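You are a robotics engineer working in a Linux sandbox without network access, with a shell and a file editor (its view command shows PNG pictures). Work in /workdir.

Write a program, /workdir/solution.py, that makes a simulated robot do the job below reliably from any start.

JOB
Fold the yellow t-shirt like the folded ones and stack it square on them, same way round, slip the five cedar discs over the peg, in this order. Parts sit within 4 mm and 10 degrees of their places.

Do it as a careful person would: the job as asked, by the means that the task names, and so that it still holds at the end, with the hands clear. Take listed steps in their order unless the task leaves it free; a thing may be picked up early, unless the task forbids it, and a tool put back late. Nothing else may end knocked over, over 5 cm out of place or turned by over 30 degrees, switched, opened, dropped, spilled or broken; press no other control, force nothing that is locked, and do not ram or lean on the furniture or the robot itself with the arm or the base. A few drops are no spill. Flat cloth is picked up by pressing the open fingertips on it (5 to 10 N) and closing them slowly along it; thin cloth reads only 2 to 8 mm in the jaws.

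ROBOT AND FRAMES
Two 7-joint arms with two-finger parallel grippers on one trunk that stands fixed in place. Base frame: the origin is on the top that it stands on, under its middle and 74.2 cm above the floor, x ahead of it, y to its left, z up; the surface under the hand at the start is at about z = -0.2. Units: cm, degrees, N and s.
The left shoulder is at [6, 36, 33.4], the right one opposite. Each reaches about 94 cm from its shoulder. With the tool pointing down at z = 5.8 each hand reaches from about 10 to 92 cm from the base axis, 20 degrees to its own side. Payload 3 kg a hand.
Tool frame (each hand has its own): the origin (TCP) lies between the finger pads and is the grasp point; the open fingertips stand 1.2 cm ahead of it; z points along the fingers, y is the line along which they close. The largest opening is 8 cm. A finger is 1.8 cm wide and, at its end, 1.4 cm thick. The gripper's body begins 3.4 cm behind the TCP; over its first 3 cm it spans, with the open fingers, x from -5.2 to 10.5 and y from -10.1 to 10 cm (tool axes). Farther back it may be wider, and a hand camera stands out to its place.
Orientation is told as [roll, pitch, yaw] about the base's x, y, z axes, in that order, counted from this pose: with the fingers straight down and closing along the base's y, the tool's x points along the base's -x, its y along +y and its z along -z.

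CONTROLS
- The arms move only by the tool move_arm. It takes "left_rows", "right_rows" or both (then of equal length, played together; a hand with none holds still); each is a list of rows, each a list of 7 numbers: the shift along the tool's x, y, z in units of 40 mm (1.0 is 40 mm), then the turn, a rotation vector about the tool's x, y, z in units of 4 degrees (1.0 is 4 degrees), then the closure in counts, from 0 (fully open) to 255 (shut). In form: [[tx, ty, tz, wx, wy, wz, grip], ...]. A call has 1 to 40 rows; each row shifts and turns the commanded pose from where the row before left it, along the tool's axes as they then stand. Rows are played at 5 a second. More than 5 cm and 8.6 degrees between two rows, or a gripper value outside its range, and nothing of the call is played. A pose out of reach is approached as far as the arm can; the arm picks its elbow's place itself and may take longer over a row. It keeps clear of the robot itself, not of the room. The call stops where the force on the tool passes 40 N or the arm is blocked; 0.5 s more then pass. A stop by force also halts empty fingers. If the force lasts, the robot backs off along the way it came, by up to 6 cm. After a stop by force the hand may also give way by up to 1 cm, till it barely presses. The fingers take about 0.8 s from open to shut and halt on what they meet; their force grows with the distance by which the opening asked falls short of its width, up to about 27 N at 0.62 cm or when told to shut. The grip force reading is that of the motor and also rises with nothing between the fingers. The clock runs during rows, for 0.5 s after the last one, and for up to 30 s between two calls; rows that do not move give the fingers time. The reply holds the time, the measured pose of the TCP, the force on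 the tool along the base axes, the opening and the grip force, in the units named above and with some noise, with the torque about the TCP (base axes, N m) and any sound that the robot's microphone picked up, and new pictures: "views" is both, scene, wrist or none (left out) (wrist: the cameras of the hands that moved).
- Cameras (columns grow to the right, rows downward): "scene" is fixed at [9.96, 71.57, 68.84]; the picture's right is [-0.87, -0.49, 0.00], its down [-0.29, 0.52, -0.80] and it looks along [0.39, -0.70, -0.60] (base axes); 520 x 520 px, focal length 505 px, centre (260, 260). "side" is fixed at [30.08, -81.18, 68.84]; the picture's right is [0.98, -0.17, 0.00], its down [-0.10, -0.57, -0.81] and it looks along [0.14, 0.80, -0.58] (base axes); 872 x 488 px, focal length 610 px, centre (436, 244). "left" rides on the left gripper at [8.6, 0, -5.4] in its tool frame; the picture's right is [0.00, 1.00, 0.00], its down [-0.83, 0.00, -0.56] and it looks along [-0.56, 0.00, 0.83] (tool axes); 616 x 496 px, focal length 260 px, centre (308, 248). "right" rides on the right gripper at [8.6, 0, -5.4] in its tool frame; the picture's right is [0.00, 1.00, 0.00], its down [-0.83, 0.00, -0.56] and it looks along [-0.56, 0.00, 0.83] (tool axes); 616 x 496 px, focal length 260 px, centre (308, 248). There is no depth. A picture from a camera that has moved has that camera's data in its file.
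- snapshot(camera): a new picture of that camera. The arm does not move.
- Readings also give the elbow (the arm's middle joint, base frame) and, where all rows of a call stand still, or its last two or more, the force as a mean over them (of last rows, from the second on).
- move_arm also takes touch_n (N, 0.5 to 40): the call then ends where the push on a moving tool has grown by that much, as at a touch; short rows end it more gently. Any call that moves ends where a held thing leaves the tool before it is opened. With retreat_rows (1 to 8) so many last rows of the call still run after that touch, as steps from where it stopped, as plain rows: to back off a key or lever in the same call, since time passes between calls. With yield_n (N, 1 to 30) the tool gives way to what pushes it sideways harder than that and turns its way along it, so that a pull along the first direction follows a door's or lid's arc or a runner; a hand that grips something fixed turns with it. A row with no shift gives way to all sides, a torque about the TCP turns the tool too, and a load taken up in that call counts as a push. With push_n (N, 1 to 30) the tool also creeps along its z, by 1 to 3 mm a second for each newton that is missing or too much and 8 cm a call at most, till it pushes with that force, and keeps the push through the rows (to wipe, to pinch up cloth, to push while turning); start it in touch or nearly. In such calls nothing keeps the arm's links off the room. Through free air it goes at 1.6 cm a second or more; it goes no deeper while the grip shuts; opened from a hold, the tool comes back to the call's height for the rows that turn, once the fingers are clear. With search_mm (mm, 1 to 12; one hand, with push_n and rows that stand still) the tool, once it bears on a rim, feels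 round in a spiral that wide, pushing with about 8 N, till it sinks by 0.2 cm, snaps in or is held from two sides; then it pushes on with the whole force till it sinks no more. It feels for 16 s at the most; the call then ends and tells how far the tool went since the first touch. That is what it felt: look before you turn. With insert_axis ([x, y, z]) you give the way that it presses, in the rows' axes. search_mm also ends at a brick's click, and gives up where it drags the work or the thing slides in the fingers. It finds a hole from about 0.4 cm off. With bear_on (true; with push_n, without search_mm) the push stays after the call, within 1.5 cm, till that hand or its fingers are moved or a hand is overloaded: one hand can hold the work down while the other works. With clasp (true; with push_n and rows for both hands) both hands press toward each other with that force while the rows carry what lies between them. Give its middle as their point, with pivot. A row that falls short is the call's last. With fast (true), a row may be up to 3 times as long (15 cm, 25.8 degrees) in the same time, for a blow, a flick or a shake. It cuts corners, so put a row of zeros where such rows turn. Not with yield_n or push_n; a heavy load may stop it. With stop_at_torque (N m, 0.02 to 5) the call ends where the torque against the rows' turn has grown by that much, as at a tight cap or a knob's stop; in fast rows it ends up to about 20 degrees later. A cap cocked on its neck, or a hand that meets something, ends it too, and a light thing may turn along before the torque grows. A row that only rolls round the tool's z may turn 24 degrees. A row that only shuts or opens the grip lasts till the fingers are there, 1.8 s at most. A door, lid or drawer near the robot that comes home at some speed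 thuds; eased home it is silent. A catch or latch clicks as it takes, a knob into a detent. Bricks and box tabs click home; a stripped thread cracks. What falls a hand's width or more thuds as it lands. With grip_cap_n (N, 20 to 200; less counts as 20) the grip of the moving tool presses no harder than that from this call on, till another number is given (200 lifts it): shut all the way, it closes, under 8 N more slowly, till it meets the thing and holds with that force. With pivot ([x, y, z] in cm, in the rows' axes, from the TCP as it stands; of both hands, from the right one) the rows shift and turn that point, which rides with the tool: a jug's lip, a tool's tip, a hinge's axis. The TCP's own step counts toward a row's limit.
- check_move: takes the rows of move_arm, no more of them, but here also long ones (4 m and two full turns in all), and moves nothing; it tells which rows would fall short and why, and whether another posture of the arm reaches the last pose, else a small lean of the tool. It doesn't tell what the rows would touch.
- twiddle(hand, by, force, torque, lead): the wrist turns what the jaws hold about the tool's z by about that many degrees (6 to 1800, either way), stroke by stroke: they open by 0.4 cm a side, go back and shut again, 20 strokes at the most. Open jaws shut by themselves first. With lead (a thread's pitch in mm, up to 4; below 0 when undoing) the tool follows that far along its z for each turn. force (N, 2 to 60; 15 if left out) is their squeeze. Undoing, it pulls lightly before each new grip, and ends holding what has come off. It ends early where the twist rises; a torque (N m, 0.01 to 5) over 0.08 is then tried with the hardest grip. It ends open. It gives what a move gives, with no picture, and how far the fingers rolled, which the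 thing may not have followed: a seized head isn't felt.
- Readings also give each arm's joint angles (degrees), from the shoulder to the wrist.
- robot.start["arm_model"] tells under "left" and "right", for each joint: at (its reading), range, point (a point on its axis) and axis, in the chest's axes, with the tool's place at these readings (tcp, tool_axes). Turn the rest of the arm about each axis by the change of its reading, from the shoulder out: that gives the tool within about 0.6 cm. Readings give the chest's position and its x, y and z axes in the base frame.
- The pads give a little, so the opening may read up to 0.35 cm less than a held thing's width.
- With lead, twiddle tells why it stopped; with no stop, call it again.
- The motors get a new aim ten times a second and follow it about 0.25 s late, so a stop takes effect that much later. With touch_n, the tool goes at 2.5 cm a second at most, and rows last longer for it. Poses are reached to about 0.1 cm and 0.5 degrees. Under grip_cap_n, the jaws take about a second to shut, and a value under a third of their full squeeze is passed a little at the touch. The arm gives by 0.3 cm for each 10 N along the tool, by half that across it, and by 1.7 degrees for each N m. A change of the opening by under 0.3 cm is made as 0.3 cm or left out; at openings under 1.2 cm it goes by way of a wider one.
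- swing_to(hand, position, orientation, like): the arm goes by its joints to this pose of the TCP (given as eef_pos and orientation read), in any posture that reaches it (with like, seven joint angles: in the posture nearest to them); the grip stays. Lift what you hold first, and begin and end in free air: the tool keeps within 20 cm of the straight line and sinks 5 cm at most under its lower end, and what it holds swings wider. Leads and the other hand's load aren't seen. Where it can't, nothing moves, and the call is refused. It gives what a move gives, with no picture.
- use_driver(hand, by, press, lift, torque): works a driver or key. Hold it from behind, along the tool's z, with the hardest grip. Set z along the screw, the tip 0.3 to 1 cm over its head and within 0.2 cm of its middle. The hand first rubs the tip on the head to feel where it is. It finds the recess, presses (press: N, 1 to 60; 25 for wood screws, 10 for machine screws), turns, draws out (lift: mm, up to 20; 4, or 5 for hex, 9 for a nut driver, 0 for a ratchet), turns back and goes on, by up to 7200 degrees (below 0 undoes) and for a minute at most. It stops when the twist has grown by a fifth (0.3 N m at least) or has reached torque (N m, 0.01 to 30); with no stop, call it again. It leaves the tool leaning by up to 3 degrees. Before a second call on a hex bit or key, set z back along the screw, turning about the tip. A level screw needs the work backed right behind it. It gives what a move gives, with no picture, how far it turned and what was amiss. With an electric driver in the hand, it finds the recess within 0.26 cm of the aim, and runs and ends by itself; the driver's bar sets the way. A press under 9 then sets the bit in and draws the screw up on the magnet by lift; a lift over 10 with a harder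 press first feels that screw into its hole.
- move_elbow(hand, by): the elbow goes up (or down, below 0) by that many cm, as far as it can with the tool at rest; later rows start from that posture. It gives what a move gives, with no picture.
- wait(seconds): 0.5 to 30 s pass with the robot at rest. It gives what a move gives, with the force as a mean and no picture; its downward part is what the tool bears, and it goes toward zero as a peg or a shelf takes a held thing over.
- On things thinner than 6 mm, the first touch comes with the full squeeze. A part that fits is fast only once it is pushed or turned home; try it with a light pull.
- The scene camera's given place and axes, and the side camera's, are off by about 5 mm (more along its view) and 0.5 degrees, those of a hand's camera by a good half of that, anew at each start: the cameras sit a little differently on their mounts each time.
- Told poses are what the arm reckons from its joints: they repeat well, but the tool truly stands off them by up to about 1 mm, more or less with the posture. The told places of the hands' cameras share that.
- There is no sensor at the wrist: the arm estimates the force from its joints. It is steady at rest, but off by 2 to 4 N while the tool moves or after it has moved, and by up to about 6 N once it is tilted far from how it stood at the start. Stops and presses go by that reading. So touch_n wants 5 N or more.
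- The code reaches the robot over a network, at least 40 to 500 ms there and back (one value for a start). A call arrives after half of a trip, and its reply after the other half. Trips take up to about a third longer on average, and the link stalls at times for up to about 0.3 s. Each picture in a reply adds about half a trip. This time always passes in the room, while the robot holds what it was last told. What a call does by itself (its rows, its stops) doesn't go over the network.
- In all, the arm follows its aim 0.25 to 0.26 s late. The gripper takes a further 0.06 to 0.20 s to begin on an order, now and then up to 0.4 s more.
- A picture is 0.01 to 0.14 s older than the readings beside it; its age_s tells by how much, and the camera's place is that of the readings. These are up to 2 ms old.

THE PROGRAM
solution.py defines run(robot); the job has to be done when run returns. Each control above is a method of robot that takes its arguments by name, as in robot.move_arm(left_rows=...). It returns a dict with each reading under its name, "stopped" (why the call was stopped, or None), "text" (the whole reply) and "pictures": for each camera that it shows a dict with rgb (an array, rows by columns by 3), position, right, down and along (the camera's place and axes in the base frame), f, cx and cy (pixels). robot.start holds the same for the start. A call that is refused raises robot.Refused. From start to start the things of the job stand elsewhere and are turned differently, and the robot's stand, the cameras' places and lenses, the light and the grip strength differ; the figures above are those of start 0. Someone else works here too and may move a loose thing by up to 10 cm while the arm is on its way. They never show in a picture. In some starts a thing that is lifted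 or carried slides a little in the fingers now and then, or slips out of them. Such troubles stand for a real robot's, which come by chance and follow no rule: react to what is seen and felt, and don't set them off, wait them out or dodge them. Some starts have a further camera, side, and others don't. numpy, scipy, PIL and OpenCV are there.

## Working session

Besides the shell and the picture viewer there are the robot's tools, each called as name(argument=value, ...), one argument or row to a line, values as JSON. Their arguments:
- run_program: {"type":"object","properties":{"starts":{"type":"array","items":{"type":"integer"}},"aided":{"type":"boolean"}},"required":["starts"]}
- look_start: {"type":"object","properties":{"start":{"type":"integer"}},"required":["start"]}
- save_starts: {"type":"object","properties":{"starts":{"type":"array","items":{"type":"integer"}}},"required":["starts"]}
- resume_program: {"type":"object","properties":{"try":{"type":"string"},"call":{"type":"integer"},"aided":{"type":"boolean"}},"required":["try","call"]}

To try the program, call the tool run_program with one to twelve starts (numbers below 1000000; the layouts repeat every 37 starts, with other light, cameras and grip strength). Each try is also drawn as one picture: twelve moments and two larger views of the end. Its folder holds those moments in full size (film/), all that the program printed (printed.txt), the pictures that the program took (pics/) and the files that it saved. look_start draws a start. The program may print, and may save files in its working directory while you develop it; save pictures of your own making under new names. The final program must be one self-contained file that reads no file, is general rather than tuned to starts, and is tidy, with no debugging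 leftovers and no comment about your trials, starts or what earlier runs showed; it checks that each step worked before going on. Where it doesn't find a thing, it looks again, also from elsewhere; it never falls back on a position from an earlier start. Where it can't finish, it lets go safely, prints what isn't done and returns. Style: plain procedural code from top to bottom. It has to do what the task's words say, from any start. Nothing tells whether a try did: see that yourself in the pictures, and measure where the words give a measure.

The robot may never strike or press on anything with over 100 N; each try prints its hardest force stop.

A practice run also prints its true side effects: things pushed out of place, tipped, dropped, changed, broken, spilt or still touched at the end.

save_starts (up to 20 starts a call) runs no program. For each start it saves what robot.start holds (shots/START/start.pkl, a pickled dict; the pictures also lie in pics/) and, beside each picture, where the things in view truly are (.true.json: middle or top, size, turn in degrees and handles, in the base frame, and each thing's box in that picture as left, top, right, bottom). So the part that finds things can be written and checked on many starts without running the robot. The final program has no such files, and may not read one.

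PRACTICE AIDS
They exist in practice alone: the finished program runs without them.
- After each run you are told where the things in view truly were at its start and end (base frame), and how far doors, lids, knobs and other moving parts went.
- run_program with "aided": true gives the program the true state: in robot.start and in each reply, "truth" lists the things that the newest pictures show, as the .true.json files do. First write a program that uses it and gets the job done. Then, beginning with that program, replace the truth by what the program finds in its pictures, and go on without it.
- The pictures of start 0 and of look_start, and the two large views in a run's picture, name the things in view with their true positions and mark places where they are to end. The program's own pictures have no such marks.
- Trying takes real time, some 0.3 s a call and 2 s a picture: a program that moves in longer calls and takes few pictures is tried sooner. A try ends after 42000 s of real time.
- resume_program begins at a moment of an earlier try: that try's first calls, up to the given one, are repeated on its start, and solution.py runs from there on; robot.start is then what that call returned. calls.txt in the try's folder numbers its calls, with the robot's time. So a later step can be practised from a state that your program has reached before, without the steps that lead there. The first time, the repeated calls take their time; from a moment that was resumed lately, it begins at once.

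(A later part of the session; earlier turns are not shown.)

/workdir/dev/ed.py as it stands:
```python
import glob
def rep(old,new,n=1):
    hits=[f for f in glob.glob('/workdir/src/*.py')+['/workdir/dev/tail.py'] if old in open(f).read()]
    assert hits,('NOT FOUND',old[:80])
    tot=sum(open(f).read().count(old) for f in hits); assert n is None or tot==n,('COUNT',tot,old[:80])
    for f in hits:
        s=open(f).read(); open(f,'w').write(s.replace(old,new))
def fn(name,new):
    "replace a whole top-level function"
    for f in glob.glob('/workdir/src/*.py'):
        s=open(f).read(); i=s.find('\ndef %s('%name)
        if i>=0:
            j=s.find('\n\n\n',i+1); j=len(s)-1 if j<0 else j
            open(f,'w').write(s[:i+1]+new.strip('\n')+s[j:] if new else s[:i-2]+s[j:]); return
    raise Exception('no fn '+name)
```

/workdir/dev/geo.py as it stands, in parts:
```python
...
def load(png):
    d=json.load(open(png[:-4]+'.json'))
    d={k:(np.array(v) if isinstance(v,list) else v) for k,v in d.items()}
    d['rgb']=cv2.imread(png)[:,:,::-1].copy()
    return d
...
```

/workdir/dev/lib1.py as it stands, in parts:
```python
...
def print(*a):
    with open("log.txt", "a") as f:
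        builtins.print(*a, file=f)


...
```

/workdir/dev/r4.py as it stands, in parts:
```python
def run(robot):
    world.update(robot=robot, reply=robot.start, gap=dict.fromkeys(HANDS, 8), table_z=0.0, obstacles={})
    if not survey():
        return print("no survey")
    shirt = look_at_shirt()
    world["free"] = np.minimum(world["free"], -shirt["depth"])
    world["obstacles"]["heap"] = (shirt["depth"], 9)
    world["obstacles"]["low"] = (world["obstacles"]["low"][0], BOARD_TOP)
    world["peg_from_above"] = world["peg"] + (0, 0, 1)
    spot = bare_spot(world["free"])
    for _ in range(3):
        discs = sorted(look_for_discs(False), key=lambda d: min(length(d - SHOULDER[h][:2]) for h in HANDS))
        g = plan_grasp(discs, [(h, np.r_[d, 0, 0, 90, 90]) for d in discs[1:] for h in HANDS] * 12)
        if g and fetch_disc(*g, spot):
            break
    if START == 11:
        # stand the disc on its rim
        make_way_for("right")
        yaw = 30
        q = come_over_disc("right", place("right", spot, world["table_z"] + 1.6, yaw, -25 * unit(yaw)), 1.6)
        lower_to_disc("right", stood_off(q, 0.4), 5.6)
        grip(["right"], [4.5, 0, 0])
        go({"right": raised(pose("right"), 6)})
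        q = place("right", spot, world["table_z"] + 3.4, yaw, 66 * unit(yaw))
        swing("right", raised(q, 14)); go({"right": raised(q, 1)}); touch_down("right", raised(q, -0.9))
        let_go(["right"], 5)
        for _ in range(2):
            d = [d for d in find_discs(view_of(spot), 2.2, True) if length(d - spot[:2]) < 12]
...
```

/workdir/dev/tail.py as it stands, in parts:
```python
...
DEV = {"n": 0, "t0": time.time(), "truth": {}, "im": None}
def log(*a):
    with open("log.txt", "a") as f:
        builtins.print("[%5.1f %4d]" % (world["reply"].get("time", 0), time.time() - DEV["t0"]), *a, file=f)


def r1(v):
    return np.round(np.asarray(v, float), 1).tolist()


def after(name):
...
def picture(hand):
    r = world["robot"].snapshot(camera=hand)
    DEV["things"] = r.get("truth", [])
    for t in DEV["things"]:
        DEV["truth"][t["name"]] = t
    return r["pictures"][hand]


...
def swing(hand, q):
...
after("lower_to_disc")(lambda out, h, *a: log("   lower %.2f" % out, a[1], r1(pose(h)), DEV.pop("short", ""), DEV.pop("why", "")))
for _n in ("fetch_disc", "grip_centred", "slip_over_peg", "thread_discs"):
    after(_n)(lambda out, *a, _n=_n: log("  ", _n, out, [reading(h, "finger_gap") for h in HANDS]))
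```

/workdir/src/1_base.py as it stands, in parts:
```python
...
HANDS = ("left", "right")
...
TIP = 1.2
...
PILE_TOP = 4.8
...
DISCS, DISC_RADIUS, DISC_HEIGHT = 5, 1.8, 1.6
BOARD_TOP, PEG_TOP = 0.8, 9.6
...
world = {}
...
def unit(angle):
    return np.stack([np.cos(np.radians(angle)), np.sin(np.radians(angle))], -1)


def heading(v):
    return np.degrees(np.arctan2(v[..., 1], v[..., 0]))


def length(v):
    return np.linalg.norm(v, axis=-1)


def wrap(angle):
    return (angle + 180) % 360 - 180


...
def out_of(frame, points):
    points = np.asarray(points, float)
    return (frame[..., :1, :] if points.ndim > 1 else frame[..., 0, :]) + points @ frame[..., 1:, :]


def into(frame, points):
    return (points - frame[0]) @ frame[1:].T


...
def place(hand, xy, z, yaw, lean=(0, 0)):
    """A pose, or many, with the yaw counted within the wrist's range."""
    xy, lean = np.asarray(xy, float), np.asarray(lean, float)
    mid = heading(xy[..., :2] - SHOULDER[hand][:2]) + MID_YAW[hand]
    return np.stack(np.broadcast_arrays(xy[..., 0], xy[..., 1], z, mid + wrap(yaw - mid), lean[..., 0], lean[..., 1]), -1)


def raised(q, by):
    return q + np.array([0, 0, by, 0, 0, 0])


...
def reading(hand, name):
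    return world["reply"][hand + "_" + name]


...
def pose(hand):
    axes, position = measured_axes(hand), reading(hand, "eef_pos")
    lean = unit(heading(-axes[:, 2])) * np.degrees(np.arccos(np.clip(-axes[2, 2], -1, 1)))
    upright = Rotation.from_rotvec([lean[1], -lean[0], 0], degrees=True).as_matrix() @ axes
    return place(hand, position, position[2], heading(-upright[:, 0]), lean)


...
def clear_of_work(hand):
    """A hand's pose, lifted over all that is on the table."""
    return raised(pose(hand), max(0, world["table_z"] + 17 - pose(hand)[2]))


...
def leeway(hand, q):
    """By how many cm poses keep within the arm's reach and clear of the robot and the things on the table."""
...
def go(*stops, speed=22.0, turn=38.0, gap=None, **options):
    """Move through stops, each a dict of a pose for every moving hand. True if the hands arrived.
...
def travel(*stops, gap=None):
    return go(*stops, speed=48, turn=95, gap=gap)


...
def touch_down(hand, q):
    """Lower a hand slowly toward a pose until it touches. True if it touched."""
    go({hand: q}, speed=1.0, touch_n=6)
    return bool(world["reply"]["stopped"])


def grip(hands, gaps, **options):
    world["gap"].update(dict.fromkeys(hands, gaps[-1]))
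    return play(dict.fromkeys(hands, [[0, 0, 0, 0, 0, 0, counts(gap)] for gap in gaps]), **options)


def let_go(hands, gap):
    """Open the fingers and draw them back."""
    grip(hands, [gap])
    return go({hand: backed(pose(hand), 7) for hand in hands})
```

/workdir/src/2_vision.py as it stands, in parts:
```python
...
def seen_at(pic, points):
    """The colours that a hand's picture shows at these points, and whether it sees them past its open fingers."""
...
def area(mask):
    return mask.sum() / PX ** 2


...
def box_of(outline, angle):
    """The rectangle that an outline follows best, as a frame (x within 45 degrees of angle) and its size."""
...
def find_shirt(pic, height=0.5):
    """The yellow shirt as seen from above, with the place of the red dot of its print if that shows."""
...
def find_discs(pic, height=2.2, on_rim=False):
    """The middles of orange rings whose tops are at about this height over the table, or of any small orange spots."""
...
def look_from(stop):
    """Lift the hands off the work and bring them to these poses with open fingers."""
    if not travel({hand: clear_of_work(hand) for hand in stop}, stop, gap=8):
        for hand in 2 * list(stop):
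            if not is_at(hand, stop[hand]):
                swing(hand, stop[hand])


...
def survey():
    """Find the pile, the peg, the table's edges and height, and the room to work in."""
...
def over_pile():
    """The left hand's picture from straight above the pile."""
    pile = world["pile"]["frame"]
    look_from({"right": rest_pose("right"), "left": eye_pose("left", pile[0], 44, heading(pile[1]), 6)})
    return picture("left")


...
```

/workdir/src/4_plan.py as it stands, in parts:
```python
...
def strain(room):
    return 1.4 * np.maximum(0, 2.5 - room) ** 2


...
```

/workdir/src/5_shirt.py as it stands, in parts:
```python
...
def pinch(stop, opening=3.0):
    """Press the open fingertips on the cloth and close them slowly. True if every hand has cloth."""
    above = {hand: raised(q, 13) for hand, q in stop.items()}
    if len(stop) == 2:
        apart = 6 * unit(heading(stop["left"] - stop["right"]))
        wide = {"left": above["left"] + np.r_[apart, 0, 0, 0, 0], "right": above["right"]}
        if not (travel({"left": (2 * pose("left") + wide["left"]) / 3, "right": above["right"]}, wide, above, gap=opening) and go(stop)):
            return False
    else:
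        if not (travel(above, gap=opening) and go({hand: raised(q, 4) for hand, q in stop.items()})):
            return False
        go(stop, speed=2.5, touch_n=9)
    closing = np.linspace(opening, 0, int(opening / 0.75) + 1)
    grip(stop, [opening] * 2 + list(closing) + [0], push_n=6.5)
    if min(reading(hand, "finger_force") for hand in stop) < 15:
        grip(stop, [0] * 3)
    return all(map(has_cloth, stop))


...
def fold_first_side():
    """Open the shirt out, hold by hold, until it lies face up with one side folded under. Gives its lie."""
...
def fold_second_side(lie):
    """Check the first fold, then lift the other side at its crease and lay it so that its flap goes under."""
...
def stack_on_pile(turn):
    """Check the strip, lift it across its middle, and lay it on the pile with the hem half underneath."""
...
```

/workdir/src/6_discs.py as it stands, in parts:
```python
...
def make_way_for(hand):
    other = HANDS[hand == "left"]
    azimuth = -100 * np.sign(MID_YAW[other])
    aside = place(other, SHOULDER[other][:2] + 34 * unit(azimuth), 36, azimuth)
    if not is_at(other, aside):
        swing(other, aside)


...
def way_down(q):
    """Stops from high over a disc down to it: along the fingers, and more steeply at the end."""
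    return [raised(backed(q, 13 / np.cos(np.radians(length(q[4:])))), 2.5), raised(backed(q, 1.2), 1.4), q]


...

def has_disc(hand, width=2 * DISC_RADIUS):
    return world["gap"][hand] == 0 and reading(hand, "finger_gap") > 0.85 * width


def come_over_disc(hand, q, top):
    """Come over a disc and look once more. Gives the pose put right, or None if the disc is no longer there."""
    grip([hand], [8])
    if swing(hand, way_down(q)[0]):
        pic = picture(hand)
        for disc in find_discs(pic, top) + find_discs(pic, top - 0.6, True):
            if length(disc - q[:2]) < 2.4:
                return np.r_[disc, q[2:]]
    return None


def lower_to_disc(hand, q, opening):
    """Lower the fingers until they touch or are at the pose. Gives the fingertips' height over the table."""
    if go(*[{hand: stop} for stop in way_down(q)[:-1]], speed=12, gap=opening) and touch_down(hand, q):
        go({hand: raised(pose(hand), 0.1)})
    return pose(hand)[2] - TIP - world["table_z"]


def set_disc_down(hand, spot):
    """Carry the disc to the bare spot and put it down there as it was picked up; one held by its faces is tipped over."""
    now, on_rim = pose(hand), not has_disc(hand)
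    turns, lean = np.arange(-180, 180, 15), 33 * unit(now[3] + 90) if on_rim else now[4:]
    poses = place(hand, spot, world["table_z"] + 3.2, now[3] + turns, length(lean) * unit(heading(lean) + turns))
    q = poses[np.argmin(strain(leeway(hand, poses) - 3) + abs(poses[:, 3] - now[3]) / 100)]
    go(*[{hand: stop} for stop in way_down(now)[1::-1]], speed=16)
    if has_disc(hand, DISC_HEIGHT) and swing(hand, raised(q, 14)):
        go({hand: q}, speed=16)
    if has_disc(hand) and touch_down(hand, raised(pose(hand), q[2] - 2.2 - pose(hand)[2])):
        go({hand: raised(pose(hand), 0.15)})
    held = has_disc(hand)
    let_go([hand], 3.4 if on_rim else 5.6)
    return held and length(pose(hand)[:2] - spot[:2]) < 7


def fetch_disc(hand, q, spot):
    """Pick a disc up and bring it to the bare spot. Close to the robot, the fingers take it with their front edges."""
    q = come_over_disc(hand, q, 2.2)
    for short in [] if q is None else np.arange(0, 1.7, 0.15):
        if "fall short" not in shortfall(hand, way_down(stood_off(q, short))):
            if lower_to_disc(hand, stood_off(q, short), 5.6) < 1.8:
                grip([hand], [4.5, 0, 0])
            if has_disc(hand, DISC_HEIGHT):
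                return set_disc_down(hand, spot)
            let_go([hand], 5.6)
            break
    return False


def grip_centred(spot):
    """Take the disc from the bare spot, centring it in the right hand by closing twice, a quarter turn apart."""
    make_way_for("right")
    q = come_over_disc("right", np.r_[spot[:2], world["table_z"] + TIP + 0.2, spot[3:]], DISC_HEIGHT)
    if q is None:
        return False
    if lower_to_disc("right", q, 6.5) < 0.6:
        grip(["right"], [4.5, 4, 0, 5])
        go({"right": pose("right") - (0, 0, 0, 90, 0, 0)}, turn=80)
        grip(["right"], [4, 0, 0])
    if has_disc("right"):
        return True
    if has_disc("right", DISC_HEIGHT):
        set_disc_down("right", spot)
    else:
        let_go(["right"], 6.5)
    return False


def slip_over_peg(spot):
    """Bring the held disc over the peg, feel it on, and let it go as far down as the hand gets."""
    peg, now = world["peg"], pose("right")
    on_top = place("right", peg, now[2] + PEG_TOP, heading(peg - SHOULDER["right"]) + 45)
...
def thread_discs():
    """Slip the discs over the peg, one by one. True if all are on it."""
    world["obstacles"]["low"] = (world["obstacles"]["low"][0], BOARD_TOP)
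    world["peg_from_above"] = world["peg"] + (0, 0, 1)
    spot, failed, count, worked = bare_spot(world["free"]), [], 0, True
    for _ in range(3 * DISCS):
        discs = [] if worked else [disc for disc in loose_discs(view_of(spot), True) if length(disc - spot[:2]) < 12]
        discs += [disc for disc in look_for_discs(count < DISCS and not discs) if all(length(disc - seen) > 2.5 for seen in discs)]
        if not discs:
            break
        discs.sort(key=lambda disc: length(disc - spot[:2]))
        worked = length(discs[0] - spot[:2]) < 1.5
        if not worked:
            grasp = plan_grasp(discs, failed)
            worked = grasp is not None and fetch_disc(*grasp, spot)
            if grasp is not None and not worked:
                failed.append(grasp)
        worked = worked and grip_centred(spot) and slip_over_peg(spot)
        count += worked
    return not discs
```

run_program(
  starts=[26,11,32],
  aided=true,
)

```text
start 26: the program ran to its end; ended at 126 s after 68 calls; force stops 0; side effects: none; picture: runs/021_start26/film.png
truly, at the start (base frame, cm): yellow t-shirt middle [39.7, -41.2, 2.4], its own corners (two of the hem, then the upper outer ends) [[36.3, -40.8, 0.2], [38.3, -42.5, -0.5], [40.8, -51.6, -0.6], [41.9, -31.1, -0.5]], the middle of its top edge [44.3, -41.7, -0.5], 21% lying open; cedar disc middle [17.2, -3.9, 0.7], turned -125.0 degrees; cedar disc middle [16.4, 4.8, 0.9], turned 115.0 degrees; cedar disc middle [16.5, 12.6, 0.9], turned 81.0 degrees; cedar disc middle [13.8, 19.8, 0.7], turned -130.0 degrees; cedar disc middle [15.6, 27.7, 0.8], turned -63.0 degrees; folded green t-shirt middle [44.5, 13.2, 3.3], turned 82.0 degrees; folded blue t-shirt middle [44.7, 14.0, 1.1], turned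 80.0 degrees; washing board middle [40.6, 14.3, 4.1], turned 81.0 degrees; orange towel middle [55.5, 39.1, 1.8], its own corners [[57.1, 47.0, -0.2], [45.6, 38.8, 0.8], [63.7, 32.7, -0.4], [53.2, 45.6, 4.7]], 24% lying open
truly, at the end (base frame, cm): yellow t-shirt middle [39.7, -41.2, 2.4], its own corners (two of the hem, then the upper outer ends) [[36.3, -40.8, 0.2], [38.3, -42.5, -0.5], [40.8, -51.6, -0.6], [41.9, -31.1, -0.5]], the middle of its top edge [44.3, -41.7, -0.5], 21% lying open; cedar disc middle [17.2, -3.9, 0.7], turned -124.0 degrees; cedar disc middle [16.4, 4.8, 0.9], turned 115.0 degrees; cedar disc middle [16.5, 12.5, 0.9], turned 81.0 degrees; cedar disc middle [30.9, -9.9, 0.1], turned -141.0 degrees; cedar disc middle [34.6, -11.6, 0.1], turned -72.0 degrees; folded green t-shirt middle [44.5, 13.2, 3.3], turned 82.0 degrees; washing board middle [40.6, 14.3, 4.1], turned 81.0 degrees; folded blue t-shirt middle [44.7, 14.0, 1.1], turned 80.0 degrees; cedar board middle [16.5, 12.5, -0.3], turned 81.0 degrees

start 11: the program ran to its end; ended at 126 s after 81 calls; force stops 0; side effects: none; picture: runs/021_start11/film.png
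truly, at the start (base frame, cm): yellow t-shirt middle [52.2, -36.6, 2.3], its own corners (two of the hem, then the upper outer ends) [[48.9, -37.3, 0.1], [51.4, -38.3, -0.6], [57.0, -45.8, -0.7], [50.7, -26.3, -0.6]], the middle of its top edge [56.8, -35.4, -0.6], 21% lying open; cedar disc middle [18.4, -3.3, 0.7], turned 55.0 degrees; cedar disc middle [17.7, 6.6, 0.8], turned 100.0 degrees; cedar disc middle [16.6, 13.2, 0.8], turned 100.0 degrees; cedar disc middle [15.4, 19.7, 0.8], turned 100.0 degrees; cedar disc middle [14.3, 26.2, 0.8], turned 100.0 degrees; folded green t-shirt middle [42.9, 22.8, 3.1], turned 101.0 degrees; folded blue t-shirt middle [42.8, 23.6, 1.0], turned 98.0 degrees; washing board middle [38.8, 22.6, 4.0], turned 100.0 degrees; orange towel middle [44.9, 50.9, 1.7], its own corners [[43.9, 58.9, -0.3], [35.6, 47.4, 0.7], [54.7, 47.5, -0.5], [40.6, 56.3, 4.6]], 24% lying open
truly, at the end (base frame, cm): yellow t-shirt middle [52.2, -36.6, 2.3], its own corners (two of the hem, then the upper outer ends) [[48.9, -37.3, 0.1], [51.4, -38.3, -0.6], [57.0, -45.8, -0.7], [50.7, -26.3, -0.6]], the middle of its top edge [56.8, -35.4, -0.6], 21% lying open; cedar disc middle [18.4, -3.3, 0.7], turned 55.0 degrees; cedar disc middle [17.7, 6.7, 0.8], turned 100.0 degrees; cedar disc middle [16.6, 13.2, 0.8], turned 100.0 degrees; cedar disc middle [15.4, 19.7, 0.8], turned 100.0 degrees; cedar disc middle [30.9, -3.9, 1.1], turned 114.0 degrees; cedar board middle [16.6, 13.2, -0.4], turned 100.0 degrees; washing board middle [38.8, 22.6, 4.0], turned 100.0 degrees; folded green t-shirt middle [42.9, 22.8, 3.1], turned 101.0 degrees; folded blue t-shirt middle [42.8, 23.6, 1.0], turned 98.0 degrees

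start 32: the program ran to its end; ended at 76 s after 51 calls; force stops 0; side effects: none; picture: runs/021_start32/film.png
truly, at the start (base frame, cm): yellow t-shirt middle [40.0, -60.7, 2.7], its own corners (two of the hem, then the upper outer ends) [[37.2, -62.5, 0.5], [39.8, -62.6, -0.2], [47.5, -68.0, -0.2], [35.4, -51.4, -0.1]], the middle of its top edge [44.0, -58.2, -0.1], 22% lying open; cedar disc middle [10.7, -24.1, 1.1], turned -82.0 degrees; cedar disc middle [14.1, -12.5, 1.3], turned 179.0 degrees; cedar disc middle [12.9, -7.4, 1.3], turned 88.0 degrees; cedar disc middle [10.0, -0.1, 1.1], turned 32.0 degrees; cedar disc middle [11.8, 7.4, 1.3], turned -178.0 degrees; folded green t-shirt middle [40.7, -3.6, 3.6], turned 89.0 degrees; folded blue t-shirt middle [40.8, -2.7, 1.5], turned 86.0 degrees; washing board middle [36.6, -2.9, 4.5], turned 88.0 degrees
truly, at the end (base frame, cm): yellow t-shirt middle [40.0, -60.7, 2.7], its own corners (two of the hem, then the upper outer ends) [[37.2, -62.5, 0.5], [39.8, -62.6, -0.2], [47.5, -68.0, -0.2], [35.4, -51.4, -0.1]], the middle of its top edge [44.0, -58.2, -0.1], 22% lying open; cedar disc middle [38.7, -29.1, 0.5], turned -100.0 degrees; cedar disc middle [14.3, -12.6, 1.3], turned 179.0 degrees; cedar disc middle [13.1, -7.5, 1.3], turned 88.0 degrees; cedar disc middle [10.0, -0.2, 1.1], turned 31.0 degrees; cedar disc middle [11.8, 7.3, 1.3], turned -177.0 degrees; folded green t-shirt middle [40.7, -3.6, 3.6], turned 89.0 degrees; folded blue t-shirt middle [40.8, -2.7, 1.5], turned 86.0 degrees; washing board middle [36.6, -2.9, 4.5], turned 88.0 degrees; cedar board middle [13.1, -7.6, 0.1], turned 88.0 degrees
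```

```bash
cd /workdir; for s in 26 32 11; do echo == $s; awk '/locate_peg/{n++} n>=1' runs/021_start$s/log.txt | grep -v "find_peg\|locate_peg\|discs \[" | sed 's/ [a-z]* hand would fall short.*//' | cut -c1-150 | head -27; done
```

```text
== 26
[ 60.5   55] plan_grasp ('right', [15.4, 27.8, 1.0, 168.0, 27.4, -5.8], -0.4)  
[ 76.6   69]    touch True z 2.37 [16.57, 27.35] [-2.2, 2.9, -0.2] 5.6
[ 77.7   72]    lower 1.28 5.6 [16.6, 27.4, 1.9, 168.2, 27.4, -5.8] 4
[ 85.3   84]    remark: ['heard: thud', 'stopped in row 1 (right hand): the held thing left the tool'] [8.0, 0.0] []
[ 85.3   84]    GO FAILED {'right': ([31.0, -10.0, 2.6, 168.2, 27.4, -5.8], [31.0, -10.0, 16.2, 168.2, 27.2, -5.8], 10.4, [10.6, -32.0, 65.5])}
[ 88.5   86]    fetch_disc False [8.0, 5.6]
[ 95.9   93] plan_grasp ('right', [13.7, 19.8, 1.0, 144.0, 9.7, -7.1], 1.6)  
[109.6  105]    touch True z 2.18 [14.08, 19.27] [-0.2, 0.4, -1.6] 5.6
[110.8  108]    lower 1.08 5.6 [14.0, 19.3, 1.7, 143.8, 9.6, -6.7]  
[122.0  125]    touch True z 2.72 [30.99, -9.93] [0.1, 1.4, -0.5] 3.46
[126.1  130]    fetch_disc True [8.0, 5.66]
== 32
[ 47.6   47] plan_grasp ('left', [10.6, -23.9, 1.3, -144.0, 22.7, 16.5], -0.2) 1
[ 62.1   60]    touch False z 2.06 [10.65, -23.43] [1.1, -0.5, 1.7] 5.59
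[ 62.1   60]    lower 0.86 5.6 [10.6, -23.4, 1.8, -144.0, 22.4, 16.3] 4
[ 72.4   76]    touch True z 1.84 [39.03, -29.03] [1.8, 0.0, -0.7] 3.48
[ 75.5   80]    fetch_disc True [5.57, 7.99]
== 11
[ 46.7   46] plan_grasp ('right', [14.4, 26.2, 0.9, 168.0, 27.4, -5.8], -0.5)  
[ 57.8   58]    touch True z 2.28 [14.98, 25.93] [-0.9, 1.6, 2.4] 5.55
[ 58.5   60]    lower 1.17 5.6 [15.0, 25.9, 1.6, 167.9, 27.5, -5.9] 1
[ 68.0   74]    touch True z 1.56 [30.97, -3.88] [0.1, 2.5, 2.7] 3.49
[ 70.7   77]    fetch_disc True [8.0, 5.58]
[ 86.7   90]    touch False z 1.53 [29.49, -4.22] [0.3, -0.8, 0.6] 5.58
[ 86.7   90]    lower 0.33 5.6 [29.5, -4.2, 0.8, 29.8, -21.6, -12.4]  
[100.6  110]    touch True z 2.86 [30.97, -4.01] [0.4, 3.7, 1.4] 3.47
[106.8  117] RIM [[29.5, -3.4]] [[18.4, -3.3, 0.7], [17.7, 6.7, 0.8], [16.6, 13.2, 0.8], [15.4, 19.7, 0.8], [30.0, -3.7, 1.0]]
[106.8  117] plan_grasp ('right', [29.5, -3.4, 0.9, 0.0, 0.0, 0.0], 8.4)  
[115.3  124]    touch False z 1.68 [30.09, -3.51] [0.5, 0.1, 2.4] 5.58
[115.3  124]    lower 0.48 5.6 [30.1, -3.5, 1.0, -0.1, -0.2, 0.0]  
[123.5  136]    touch True z 1.67 [31.03, -3.9] [0.8, -0.1, 1.4] 3.82
[126.3  139]    fetch_disc True [8.0, 5.63]
```

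```bash
cd /workdir && cat > /tmp/e.py <<'E'
import sys; sys.path.insert(0,'/workdir/dev')
from ed import *
fn('has_disc','''
def has_disc(hand):
    return world["gap"][hand] == 0 and reading(hand, "finger_gap") > 0.85 * DISC_HEIGHT
''')
fn('come_over_disc','''
def come_over_disc(hand, q, top):
    """Come over a disc and look once more. Gives the pose put right (None if the disc is gone), and whether its hole shows."""
    grip([hand], [8])
    if swing(hand, way_down(q)[0]):
        pic = picture(hand)
        for on_rim in (False, True):
            for disc in find_discs(pic, top - 0.6 * on_rim, on_rim):
                if length(disc - q[:2]) < 2.4:
                    return np.r_[disc, q[2:]], not on_rim
    return None, False
''')
fn('set_disc_down','''
def set_disc_down(hand, spot):
    """Carry the disc to the bare spot and put it down there, level as it was picked up."""
    now = pose(hand)
    turns = np.arange(-180, 180, 15)
    poses = place(hand, spot, world["table_z"] + 3.2, now[3] + turns, length(now[4:]) * unit(heading(now[4:]) + turns))
    q = poses[np.argmin(strain(leeway(hand, poses) - 3) + abs(poses[:, 3] - now[3]) / 100)]
    go(*[{hand: stop} for stop in way_down(now)[1::-1]], speed=16)
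    if has_disc(hand) and swing(hand, raised(q, 14)) and has_disc(hand):
        go({hand: q}, speed=16)
    if has_disc(hand) and touch_down(hand, raised(pose(hand), q[2] - 2.2 - pose(hand)[2])):
        go({hand: raised(pose(hand), 0.15)})
    held = has_disc(hand)
    let_go([hand], 5.6)
    return held and length(pose(hand)[:2] - spot[:2]) < 7
''')
rep('if has_disc(hand, DISC_HEIGHT):\n                return set','if has_disc(hand):\n                return set')
rep('    q = come_over_disc(hand, q, 2.2)\n','    q = come_over_disc(hand, q, 2.2)[0]\n')
fn('grip_centred','''
def grip_centred(spot):
    """Take the disc from the bare spot, centring it in the right hand by closing twice, a quarter turn apart.

    A disc that stands on its rim is leant over instead, so that it falls flat."""
    make_way_for("right")
    q, flat = come_over_disc("right", np.r_[spot[:2], world["table_z"] + TIP + 0.2, spot[3:]], DISC_HEIGHT)
    if q is None:
        return False
    if lower_to_disc("right", q, 6.5) < 0.6:
        grip(["right"], [4.5, 4, 0, 5])
        go({"right": pose("right") - (0, 0, 0, 90, 0, 0)}, turn=80)
        grip(["right"], [4, 0, 0])
    now, width = pose("right"), reading("right", "finger_gap")
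    if has_disc("right") and flat and abs(width - 2 * DISC_RADIUS) < 0.45:
        return True
    if has_disc("right") and not flat:
        lean = 33 * unit(now[3] + 90) if width < 3.4 else 42 * unit(now[3])
        go({"right": raised(now, 2.5)}, {"right": np.r_[raised(now, 1.9)[:4], lean]}, speed=8)
    let_go(["right"], width + 1.8 if has_disc("right") else 6.5)
    return False
''')
rep('''        apart = 6 * unit(heading(stop["left"] - stop["right"]))
        wide = {"left": above["left"] + np.r_[apart, 0, 0, 0, 0], "right": above["right"]}
        if not (travel({"left": (2 * pose("left") + wide["left"]) / 3, "right": above["right"]}, wide, above, gap=opening) and go(stop)):
            return False''','''        line = stop["left"][:2] - stop["right"][:2]
        wide = {"left": above["left"] + np.r_[np.clip(40 - length(line), 0, 12) * unit(heading(line)), 0, 0, 0, 0], "right": above["right"]}
        if not (travel({"left": (2 * pose("left") + wide["left"]) / 3, "right": above["right"]}, wide, gap=opening)
                and go({hand: raised(q, 7) for hand, q in stop.items()}, stop, speed=16)):
            return False''')
open('/workdir/src/5_shirt.py','a').write('''

def fault_on_pile():
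    """Look at the shirt on the pile. Gives it, and by how many cm it is worst out of square with the others."""
    shirt = find_shirt(over_pile(), PILE_TOP + 1.2)
    if shirt is None:
        return None, np.inf
    pile, size = world["pile"]["frame"], world["pile"]["size"] + 0.7
    outline = into(pile, shirt["outline"])
    edges = np.array([-outline.min(0), outline.max(0)]) - size / 2
    dot = np.inf if shirt["dot"] is None else abs(into(pile, shirt["dot"])[1])
    return shirt, max(abs(edges).max(), abs(edges.sum(0)).max(), dot)


def fold_shirt():
    """Fold the shirt and stack it, beginning again where a step went wrong. True if it lies on the pile."""
    while world["moves_left"] > 0:
        lie = fold_first_side()
        turn = None if lie is None else fold_second_side(lie)
        if turn is not None and stack_on_pile(turn):
            shirt, fault = fault_on_pile()
            return shirt is not None
    return False
''')
open('/workdir/src/7_run.py','w').write('''

# ---------------------------------------------------------------- the job

def run(robot):
    world.update(robot=robot, reply=robot.start, gap=dict.fromkeys(HANDS, 8), table_z=0.0, obstacles={}, moves_left=12)
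    if not survey():
        print("Not done: the pile, the peg or the shirt wasn't found. The shirt isn't folded and the discs aren't on the peg.")
    elif not fold_shirt():
        print("Not done: the shirt isn't folded and stacked, and the discs aren't on the peg.")
    elif not thread_discs():
        print("Not done: not all five discs are on the peg.")
    look_from({hand: clear_of_work(hand) for hand in HANDS})
''')
rep('''    world["obstacles"]["low"] = (world["obstacles"]["low"][0], BOARD_TOP)
''','''    for name, top in (("low", BOARD_TOP), ("pile", PILE_TOP + 3.5)):
        world["obstacles"][name] = (world["obstacles"][name][0], top)
''')
rep('''    return not discs
''','''    return count >= DISCS and not discs
''')
open('/workdir/dev/tail.py','a').write('''

@after("fault_on_pile")
def _(out):
    s, pile = out[0], world["pile"]["frame"]
    f, size = box_of(s["outline"], heading(pile[1]))
    t = DEV["truth"].get("yellow t-shirt")
    log("FINAL fault %.1f" % out[1], "at", r1(into(pile, f[0])), r1(wrap(heading(f[1]) - heading(pile[1]))), "size", r1(size), "fill %.2f" % (area(s["mask"]) / size.prod()), t and {k: t[k] for k in ("size", "top_z") if k in t}, t and r1(into(pile, np.array(t["own_corners"] + [t["neck"]])[:, :2])))
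    DEV["f"] = DEV.get("f", 0) + 1
    pic = pickle.load(open("o%02d.pkl" % DEV["n"], "rb"))[0]
    g = out_of(pile, np.stack(np.meshgrid(np.arange(17, -17, -.1), np.arange(15, -15, -.1), indexing="ij"), -1))
    im = np.clip(seen_at(pic, np.dstack([g, np.full(g.shape[:2], world["table_z"] + 6)]))[0], 0, 255).astype("uint8")[..., ::-1].copy()
    cv2.rectangle(im, (150 - 94, 170 - 114), (150 + 94, 170 + 114), (255, 0, 0), 1)
    tiles = [im]
    for cam in ("scene", "side"):
        if cam in world["robot"].start["pictures"]:
            p = picture(cam)
            d = np.r_[pile[0], 5] - p["position"]; z = d @ p["along"]
            w = int(p["f"] * 36 / z)
            tiles.append(cv2.resize(cv2.getRectSubPix(np.ascontiguousarray(p["rgb"][..., ::-1]), (w, w), (float(p["cx"] + p["f"] * (d @ p["right"]) / z), float(p["cy"] + p["f"] * (d @ p["down"]) / z))), (340, 340), interpolation=cv2.INTER_CUBIC))
    cv2.imwrite("final%d.png" % DEV["f"], np.hstack(tiles))
''')
E
python3 /tmp/e.py && dev/mk.sh
```

```text
1446 solution.py
```

run_program(
  starts=[407,413,416,421,424,432,436,439],
  aided=true,
)

```text
start 407: the program ran to its end; ended at 539 s after 217 calls; force stops 0; side effects: none; picture: runs/022_start407/film.png
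truly, at the start (base frame, cm): yellow t-shirt middle [60.0, -36.0, 2.5], its own corners (two of the hem, then the upper outer ends) [[56.8, -37.1, 0.3], [59.3, -37.8, -0.4], [65.7, -44.7, -0.4], [57.5, -26.0, -0.4]], the middle of its top edge [64.4, -34.4, -0.4], 21% lying open; cedar disc middle [30.3, -2.8, 0.9], turned 84.0 degrees; cedar disc middle [28.7, 7.2, 1.1], turned 96.0 degrees; cedar disc middle [28.0, 13.8, 1.1], turned 96.0 degrees; cedar disc middle [27.4, 20.4, 1.1], turned 96.0 degrees; cedar disc middle [22.7, 29.6, 0.8], turned 67.0 degrees; folded green t-shirt middle [55.0, 21.5, 3.4], turned 97.0 degrees; folded blue t-shirt middle [55.0, 22.4, 1.3], turned 94.0 degrees; washing board middle [50.8, 21.6, 4.3], turned 96.0 degrees; orange towel middle [59.0, 49.4, 2.0], its own corners [[58.5, 57.5, 0.0], [49.4, 46.6, 0.9], [68.5, 45.3, -0.2], [55.1, 55.1, 4.8]], 24% lying open; cedar board middle [28.0, 13.8, -0.1], turned 96.0 degrees
truly, at the end (base frame, cm): yellow t-shirt middle [53.8, -29.7, 0.3], its own corners (two of the hem, then the upper outer ends) [[34.3, -13.4, -0.1], [51.8, -12.9, -0.4], [69.3, -39.2, 0.4], [62.5, -17.9, -0.1]], the middle of its top edge [66.0, -43.7, 0.5], 54% lying open; cedar disc middle [30.3, -2.8, 0.9], turned 84.0 degrees; cedar disc middle [28.7, 7.2, 1.1], turned 96.0 degrees; cedar disc middle [28.0, 13.8, 1.1], turned 96.0 degrees; cedar disc middle [27.4, 20.4, 1.1], turned 96.0 degrees; cedar disc middle [22.7, 29.6, 0.8], turned 67.0 degrees; cedar board middle [28.0, 13.8, -0.1], turned 96.0 degrees; washing board middle [50.8, 21.6, 4.3], turned 96.0 degrees; folded green t-shirt middle [55.0, 21.5, 3.4], turned 97.0 degrees
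Not done: the shirt isn't folded and stacked, and the discs aren't on the peg.

start 413: the program ran to its end; ended at 399 s after 145 calls; force stops 2, the hardest at 51 N; side effects: none; picture: runs/022_start413/film.png
truly, at the start (base frame, cm): yellow t-shirt middle [35.0, -57.4, 2.7], its own corners (two of the hem, then the upper outer ends) [[31.6, -57.5, 0.4], [33.8, -58.9, -0.3], [37.8, -67.4, -0.3], [35.5, -47.1, -0.2]], the middle of its top edge [39.7, -57.2, -0.2], 22% lying open; cedar disc middle [11.7, -15.9, 1.2], turned 86.0 degrees; cedar disc middle [12.2, -9.3, 1.2], turned 86.0 degrees; cedar disc middle [12.7, -2.7, 1.2], turned 86.0 degrees; cedar disc middle [13.2, 3.9, 1.2], turned 86.0 degrees; cedar disc middle [13.6, 10.5, 1.2], turned 86.0 degrees; folded green t-shirt middle [40.7, 0.0, 3.5], turned 87.0 degrees; folded blue t-shirt middle [40.9, 0.8, 1.4], turned 85.0 degrees; washing board middle [36.7, 0.8, 4.4], turned 86.0 degrees; orange towel middle [49.5, 26.8, 2.1], its own corners [[50.4, 34.8, 0.1], [39.6, 25.6, 1.1], [58.1, 21.1, -0.1], [46.5, 33.1, 5.0]], 24% lying open
truly, at the end (base frame, cm): yellow t-shirt middle [29.8, -40.2, 0.2], its own corners (two of the hem, then the upper outer ends) [[48.7, -57.6, 1.6], [49.4, -28.1, -0.2], [23.2, -16.0, 0.7], [19.5, -62.5, 0.8]], the middle of its top edge [26.9, -40.4, 0.2], 70% lying open; cedar disc middle [11.7, -15.9, 1.2], turned 86.0 degrees; cedar disc middle [12.2, -9.3, 1.2], turned 86.0 degrees; cedar disc middle [12.7, -2.7, 1.2], turned 86.0 degrees; cedar disc middle [13.2, 3.9, 1.2], turned 86.0 degrees; cedar disc middle [13.6, 10.5, 1.2], turned 86.0 degrees; cedar board middle [12.7, -2.7, 0.0], turned 86.0 degrees; washing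 board middle [36.7, 0.8, 4.4], turned 86.0 degrees; folded green t-shirt middle [40.7, 0.0, 3.5], turned 87.0 degrees; folded blue t-shirt middle [40.9, 0.8, 1.4], turned 85.0 degrees
Not done: the shirt isn't folded and stacked, and the discs aren't on the peg.

start 416: the program ran to its end; ended at 386 s after 154 calls; force stops 4, the hardest at 54 N; side effects: none; picture: runs/022_start416/film.png
truly, at the start (base frame, cm): yellow t-shirt middle [36.7, -63.5, 2.8], its own corners (two of the hem, then the upper outer ends) [[33.4, -64.3, 0.5], [35.9, -65.2, -0.2], [41.6, -72.7, -0.2], [35.0, -53.3, -0.1]], the middle of its top edge [41.2, -62.2, -0.1], 21% lying open; cedar disc middle [6.8, -15.6, 1.1], turned 154.0 degrees; cedar disc middle [12.0, -9.1, 1.3], turned 40.0 degrees; cedar disc middle [11.4, -2.9, 1.3], turned 85.0 degrees; cedar disc middle [13.8, -15.9, 1.1], turned 76.0 degrees; cedar disc middle [9.3, 12.1, 1.0], turned 129.0 degrees; folded green t-shirt middle [39.0, -2.6, 3.6], turned 85.0 degrees; folded blue t-shirt middle [39.2, -1.7, 1.5], turned 83.0 degrees; washing board middle [35.0, -1.7, 4.5], turned 84.0 degrees; orange towel middle [48.5, 24.0, 2.2], its own corners [[49.7, 31.9, 0.2], [38.6, 23.1, 1.2], [57.0, 18.1, 0.0], [45.8, 30.3, 5.1]], 24% lying open
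truly, at the end (base frame, cm): yellow t-shirt middle [28.1, -41.5, 0.5], its own corners (two of the hem, then the upper outer ends) [[35.0, -62.4, 0.2], [19.9, -63.3, -0.1], [32.0, -35.9, 0.1], [43.5, -33.2, 0.9]], the middle of its top edge [22.1, -21.0, 0.4], 68% lying open; cedar disc middle [6.1, -15.6, 1.1], turned 154.0 degrees; cedar disc middle [11.6, -9.3, 1.3], turned 39.0 degrees; cedar disc middle [11.2, -3.0, 1.3], turned 84.0 degrees; cedar disc middle [12.8, -17.2, 1.1], turned 50.0 degrees; cedar disc middle [9.2, 12.1, 1.1], turned 127.0 degrees; cedar board middle [11.1, -3.0, 0.1], turned 83.0 degrees; folded green t-shirt middle [39.0, -2.6, 3.6], turned 85.0 degrees; washing board middle [35.0, -1.7, 4.5], turned 84.0 degrees; folded blue t-shirt middle [39.2, -1.7, 1.5], turned 83.0 degrees
Not done: the shirt isn't folded and stacked, and the discs aren't on the peg.

start 421: the program ran to its end; ended at 509 s after 218 calls; force stops 0; side effects: none; picture: runs/022_start421/film.png
truly, at the start (base frame, cm): yellow t-shirt middle [63.8, -30.7, 2.9], its own corners (two of the hem, then the upper outer ends) [[61.8, -33.4, 0.6], [64.3, -32.5, -0.1], [73.5, -34.5, -0.1], [56.0, -23.9, 0.0]], the middle of its top edge [66.5, -26.8, 0.0], 21% lying open; cedar disc middle [15.6, -6.0, 1.4], turned -133.0 degrees; cedar disc middle [12.3, -0.9, 1.4], turned -121.0 degrees; cedar disc middle [11.1, 5.0, 1.4], turned 121.0 degrees; cedar disc middle [7.7, 10.7, 1.4], turned 121.0 degrees; cedar disc middle [3.5, 14.5, 1.4], turned -155.0 degrees; folded green t-shirt middle [32.2, 23.5, 3.7], turned 122.0 degrees; folded blue t-shirt middle [31.9, 24.2, 1.6], turned 119.0 degrees
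truly, at the end (base frame, cm): yellow t-shirt middle [47.8, -15.8, 0.8], its own corners (two of the hem, then the upper outer ends) [[52.9, -25.8, 0.4], [53.6, -33.8, 0.0], [68.7, -10.9, -0.1], [25.9, -6.3, 0.5]], the middle of its top edge [46.6, 0.9, 1.5], 64% lying open; cedar disc middle [15.6, -6.0, 1.4], turned -133.0 degrees; cedar disc middle [12.3, -0.9, 1.4], turned -121.0 degrees; cedar disc middle [11.1, 5.0, 1.4], turned 121.0 degrees; cedar disc middle [7.7, 10.7, 1.4], turned 121.0 degrees; cedar disc middle [3.5, 14.5, 1.4], turned -155.0 degrees; cedar board middle [11.1, 5.0, 0.2], turned 121.0 degrees; washing board middle [28.5, 21.8, 4.6], turned 121.0 degrees; folded green t-shirt middle [32.2, 23.5, 3.7], turned 122.0 degrees; folded blue t-shirt middle [31.9, 24.2, 1.6], turned 119.0 degrees; slate holder middle [65.1, -21.0, -14.9], turned -59.0 degrees
Not done: the shirt isn't folded and stacked, and the discs aren't on the peg.

start 424: the program ran to its end; ended at 520 s after 225 calls; force stops 2, the hardest at 49 N; side effects: none; picture: runs/022_start424/film.png
truly, at the start (base frame, cm): yellow t-shirt middle [50.1, -37.2, 2.4], its own corners (two of the hem, then the upper outer ends) [[46.7, -37.3, 0.2], [48.9, -38.8, -0.5], [52.7, -47.3, -0.5], [50.8, -26.9, -0.5]], the middle of its top edge [54.8, -37.1, -0.4], 22% lying open; cedar disc middle [30.2, 9.8, 1.0], turned 78.0 degrees; cedar disc middle [31.6, 16.3, 1.0], turned 78.0 degrees; cedar disc middle [33.0, 22.7, 1.0], turned 78.0 degrees; cedar disc middle [34.4, 29.2, 1.0], turned 78.0 degrees; cedar disc middle [35.8, 35.6, 1.0], turned 78.0 degrees; folded green t-shirt middle [61.0, 21.7, 3.3], turned 79.0 degrees; washing board middle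 [57.1, 23.1, 4.2], turned 78.0 degrees; folded blue t-shirt middle [61.3, 22.5, 1.2], turned 76.0 degrees; cedar board middle [33.0, 22.7, -0.2], turned 78.0 degrees; orange towel middle [73.5, 47.0, 1.9], its own corners [[75.5, 54.8, -0.1], [63.5, 47.3, 0.9], [81.2, 40.2, -0.3], [71.5, 53.7, 4.7]], 24% lying open
truly, at the end (base frame, cm): yellow t-shirt middle [46.9, -23.0, 1.6], its own corners (two of the hem, then the upper outer ends) [[51.6, -26.0, -0.2], [57.0, -15.4, -0.2], [42.8, -5.2, 0.2], [45.3, -20.1, 1.2]], the middle of its top edge [52.3, -20.5, 0.4], 31% lying open; cedar disc middle [30.2, 9.8, 1.0], turned 78.0 degrees; cedar disc middle [31.6, 16.3, 1.0], turned 78.0 degrees; cedar disc middle [33.0, 22.7, 1.0], turned 78.0 degrees; cedar disc middle [34.4, 29.2, 1.0], turned 78.0 degrees; cedar disc middle [35.8, 35.6, 1.0], turned 78.0 degrees; folded green t-shirt middle [61.0, 21.7, 3.3], turned 79.0 degrees; washing board middle [57.1, 23.1, 4.2], turned 78.0 degrees; folded blue t-shirt middle [61.3, 22.5, 1.2], turned 76.0 degrees; cedar board middle [33.0, 22.7, -0.2], turned 78.0 degrees
Not done: the shirt isn't folded and stacked, and the discs aren't on the peg.

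start 432: the program ran to its end; ended at 506 s after 280 calls; force stops 0; side effects: none; picture: runs/022_start432/film.png
truly, at the start (base frame, cm): yellow t-shirt middle [52.3, -33.7, 2.2], its own corners (two of the hem, then the upper outer ends) [[49.7, -35.9, 0.0], [52.4, -35.6, -0.7], [60.8, -39.7, -0.8], [46.3, -25.3, -0.7]], the middle of its top edge [55.8, -30.6, -0.7], 21% lying open; cedar disc middle [21.9, -1.6, 0.7], turned 113.0 degrees; cedar disc middle [22.9, 5.2, 0.7], turned 92.0 degrees; cedar disc middle [22.6, 11.8, 0.7], turned 92.0 degrees; cedar disc middle [19.1, 18.1, 0.6], turned -18.0 degrees; cedar disc middle [22.1, 25.0, 0.7], turned 92.0 degrees; folded green t-shirt middle [50.0, 17.9, 3.0], turned 93.0 degrees; folded blue t-shirt middle [50.0, 18.7, 0.9], turned 91.0 degrees; washing board middle [45.9, 18.2, 3.9], turned 92.0 degrees; orange towel middle [55.7, 45.5, 1.6], its own corners [[55.7, 53.5, -0.4], [46.0, 43.2, 0.6], [64.9, 40.8, -0.6], [52.1, 51.4, 4.5]], 24% lying open
truly, at the end (base frame, cm): yellow t-shirt middle [50.7, 17.8, 5.5], its own corners (two of the hem, then the upper outer ends) [[42.3, 14.5, 4.3], [42.6, 24.5, 4.8], [45.1, 12.6, 6.4], [46.6, 19.7, 5.1]], the middle of its top edge [39.1, 18.1, 4.2], 28% lying open; cedar disc middle [31.5, 17.6, 0.7], turned -175.0 degrees; cedar disc middle [31.4, 17.7, 2.3], turned 162.0 degrees; cedar disc middle [31.5, 17.6, 3.9], turned 158.0 degrees; cedar disc middle [31.6, 17.6, 5.5], turned 66.0 degrees; cedar disc middle [31.5, 17.6, 7.1], turned 160.0 degrees; folded green t-shirt middle [50.1, 17.8, 3.0], turned 94.0 degrees; washing board middle [46.0, 18.2, 3.9], turned 92.0 degrees; folded blue t-shirt middle [50.1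, 18.7, 0.9], turned 91.0 degrees; cedar board middle [22.6, 11.8, -0.5], turned 92.0 degrees; orange towel middle [55.7, 45.5, 1.6], its own corners [[55.7, 53.5, -0.4], [46.0, 43.2, 0.6], [64.9, 40.8, -0.6], [52.1, 51.4, 4.5]], 24% lying open

start 436: the program ran to its end; ended at 302 s after 143 calls; force stops 1, the hardest at 59 N; side effects: none; picture: runs/022_start436/film.png
truly, at the start (base frame, cm): yellow t-shirt middle [26.1, -35.5, 2.4], its own corners (two of the hem, then the upper outer ends) [[22.8, -34.6, 0.2], [24.5, -36.6, -0.5], [25.8, -45.9, -0.5], [29.7, -25.8, -0.5]], the middle of its top edge [30.6, -36.6, -0.5], 21% lying open; cedar disc middle [21.1, 11.8, 1.0], turned -153.0 degrees; cedar disc middle [28.6, 17.3, 1.0], turned -179.0 degrees; cedar disc middle [27.6, 27.6, 0.7], turned -45.0 degrees; cedar disc middle [35.3, 30.2, 1.0], turned -71.0 degrees; cedar disc middle [37.7, 37.9, 0.8], turned 153.0 degrees; folded green t-shirt middle [55.9, 13.8, 3.3], turned 61.0 degrees; washing board middle [52.6, 16.3, 4.2], turned 60.0 degrees; folded blue t-shirt middle [56.4, 14.5, 1.2], turned 58.0 degrees; cedar board middle [29.6, 23.5, -0.2], turned 60.0 degrees; orange towel middle [75.6, 34.0, 1.8], its own corners [[80.0, 40.8, -0.2], [66.2, 37.3, 0.8], [80.9, 25.1, -0.4], [75.8, 40.9, 4.7]], 24% lying open
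truly, at the end (base frame, cm): yellow t-shirt middle [28.8, -19.4, -0.1], its own corners (two of the hem, then the upper outer ends) [[22.5, 4.3, -0.5], [38.2, -15.9, 0.0], [25.9, -44.0, 1.0], [44.1, -5.1, -0.5]], the middle of its top edge [40.5, -30.8, -0.5], 61% lying open; cedar disc middle [21.1, 11.8, 1.0], turned -153.0 degrees; cedar disc middle [28.6, 17.3, 1.0], turned -179.0 degrees; cedar disc middle [27.6, 27.6, 0.7], turned -45.0 degrees; cedar disc middle [35.3, 30.2, 1.0], turned -71.0 degrees; cedar disc middle [37.7, 37.9, 0.8], turned 153.0 degrees; cedar board middle [29.6, 23.5, -0.2], turned 60.0 degrees; folded green t-shirt middle [55.9, 13.8, 3.3], turned 61.0 degrees; folded blue t-shirt middle [56.4, 14.5, 1.2], turned 58.0 degrees; washing board middle [52.6, 16.3, 4.2], turned 60.0 degrees
Not done: the shirt isn't folded and stacked, and the discs aren't on the peg.

start 439: the program ran to its end; ended at 331 s after 164 calls; force stops 0; side effects: none; picture: runs/022_start439/film.png
truly, at the start (base frame, cm): yellow t-shirt middle [55.3, -56.3, 2.2], its own corners (two of the hem, then the upper outer ends) [[52.4, -58.1, -0.1], [55.0, -58.2, -0.8], [62.7, -63.6, -0.8], [50.6, -47.1, -0.7]], the middle of its top edge [59.2, -53.8, -0.7], 22% lying open; cedar disc middle [25.9, -19.7, 0.5], turned -82.0 degrees; cedar disc middle [29.3, -8.1, 0.7], turned 179.0 degrees; cedar disc middle [28.1, -3.0, 0.7], turned 88.0 degrees; cedar disc middle [25.1, 4.3, 0.6], turned 32.0 degrees; cedar disc middle [27.0, 11.8, 0.7], turned -178.0 degrees; folded green t-shirt middle [55.9, 0.8, 3.0], turned 89.0 degrees; folded blue t-shirt middle [56.0, 1.7, 0.9], turned 86.0 degrees; washing board middle [51.8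, 1.5, 3.9], turned 88.0 degrees; cedar board middle [28.1, -3.0, -0.5], turned 88.0 degrees; orange towel middle [63.8, 27.9, 1.6], its own corners [[64.5, 35.9, -0.4], [53.9, 26.4, 0.6], [72.6, 22.5, -0.6], [60.7, 34.1, 4.5]], 24% lying open
truly, at the end (base frame, cm): yellow t-shirt middle [26.4, -15.0, 1.8], its own corners (two of the hem, then the upper outer ends) [[26.5, -24.3, 1.4], [38.1, -20.7, -0.7], [24.9, -20.3, 1.3], [18.3, -12.7, 1.7]], the middle of its top edge [19.2, -16.1, 2.1], 24% lying open; cedar disc middle [25.7, -19.7, 0.5], turned -80.0 degrees; cedar disc middle [29.2, -8.0, 0.7], turned 178.0 degrees; cedar disc middle [28.0, -2.9, 0.7], turned 87.0 degrees; cedar disc middle [25.1, 4.4, 0.6], turned 33.0 degrees; cedar disc middle [27.0, 11.9, 0.7], turned -178.0 degrees; cedar board middle [28.0, -2.9, -0.5], turned 87.0 degrees; washing board middle [51.8, 1.5, 3.9], turned 88.0 degrees; folded green t-shirt middle [55.9, 0.8, 3.0], turned 89.0 degrees; folded blue t-shirt middle [56.0, 1.7, 0.9], turned 86.0 degrees
Not done: the shirt isn't folded and stacked, and the discs aren't on the peg.
```

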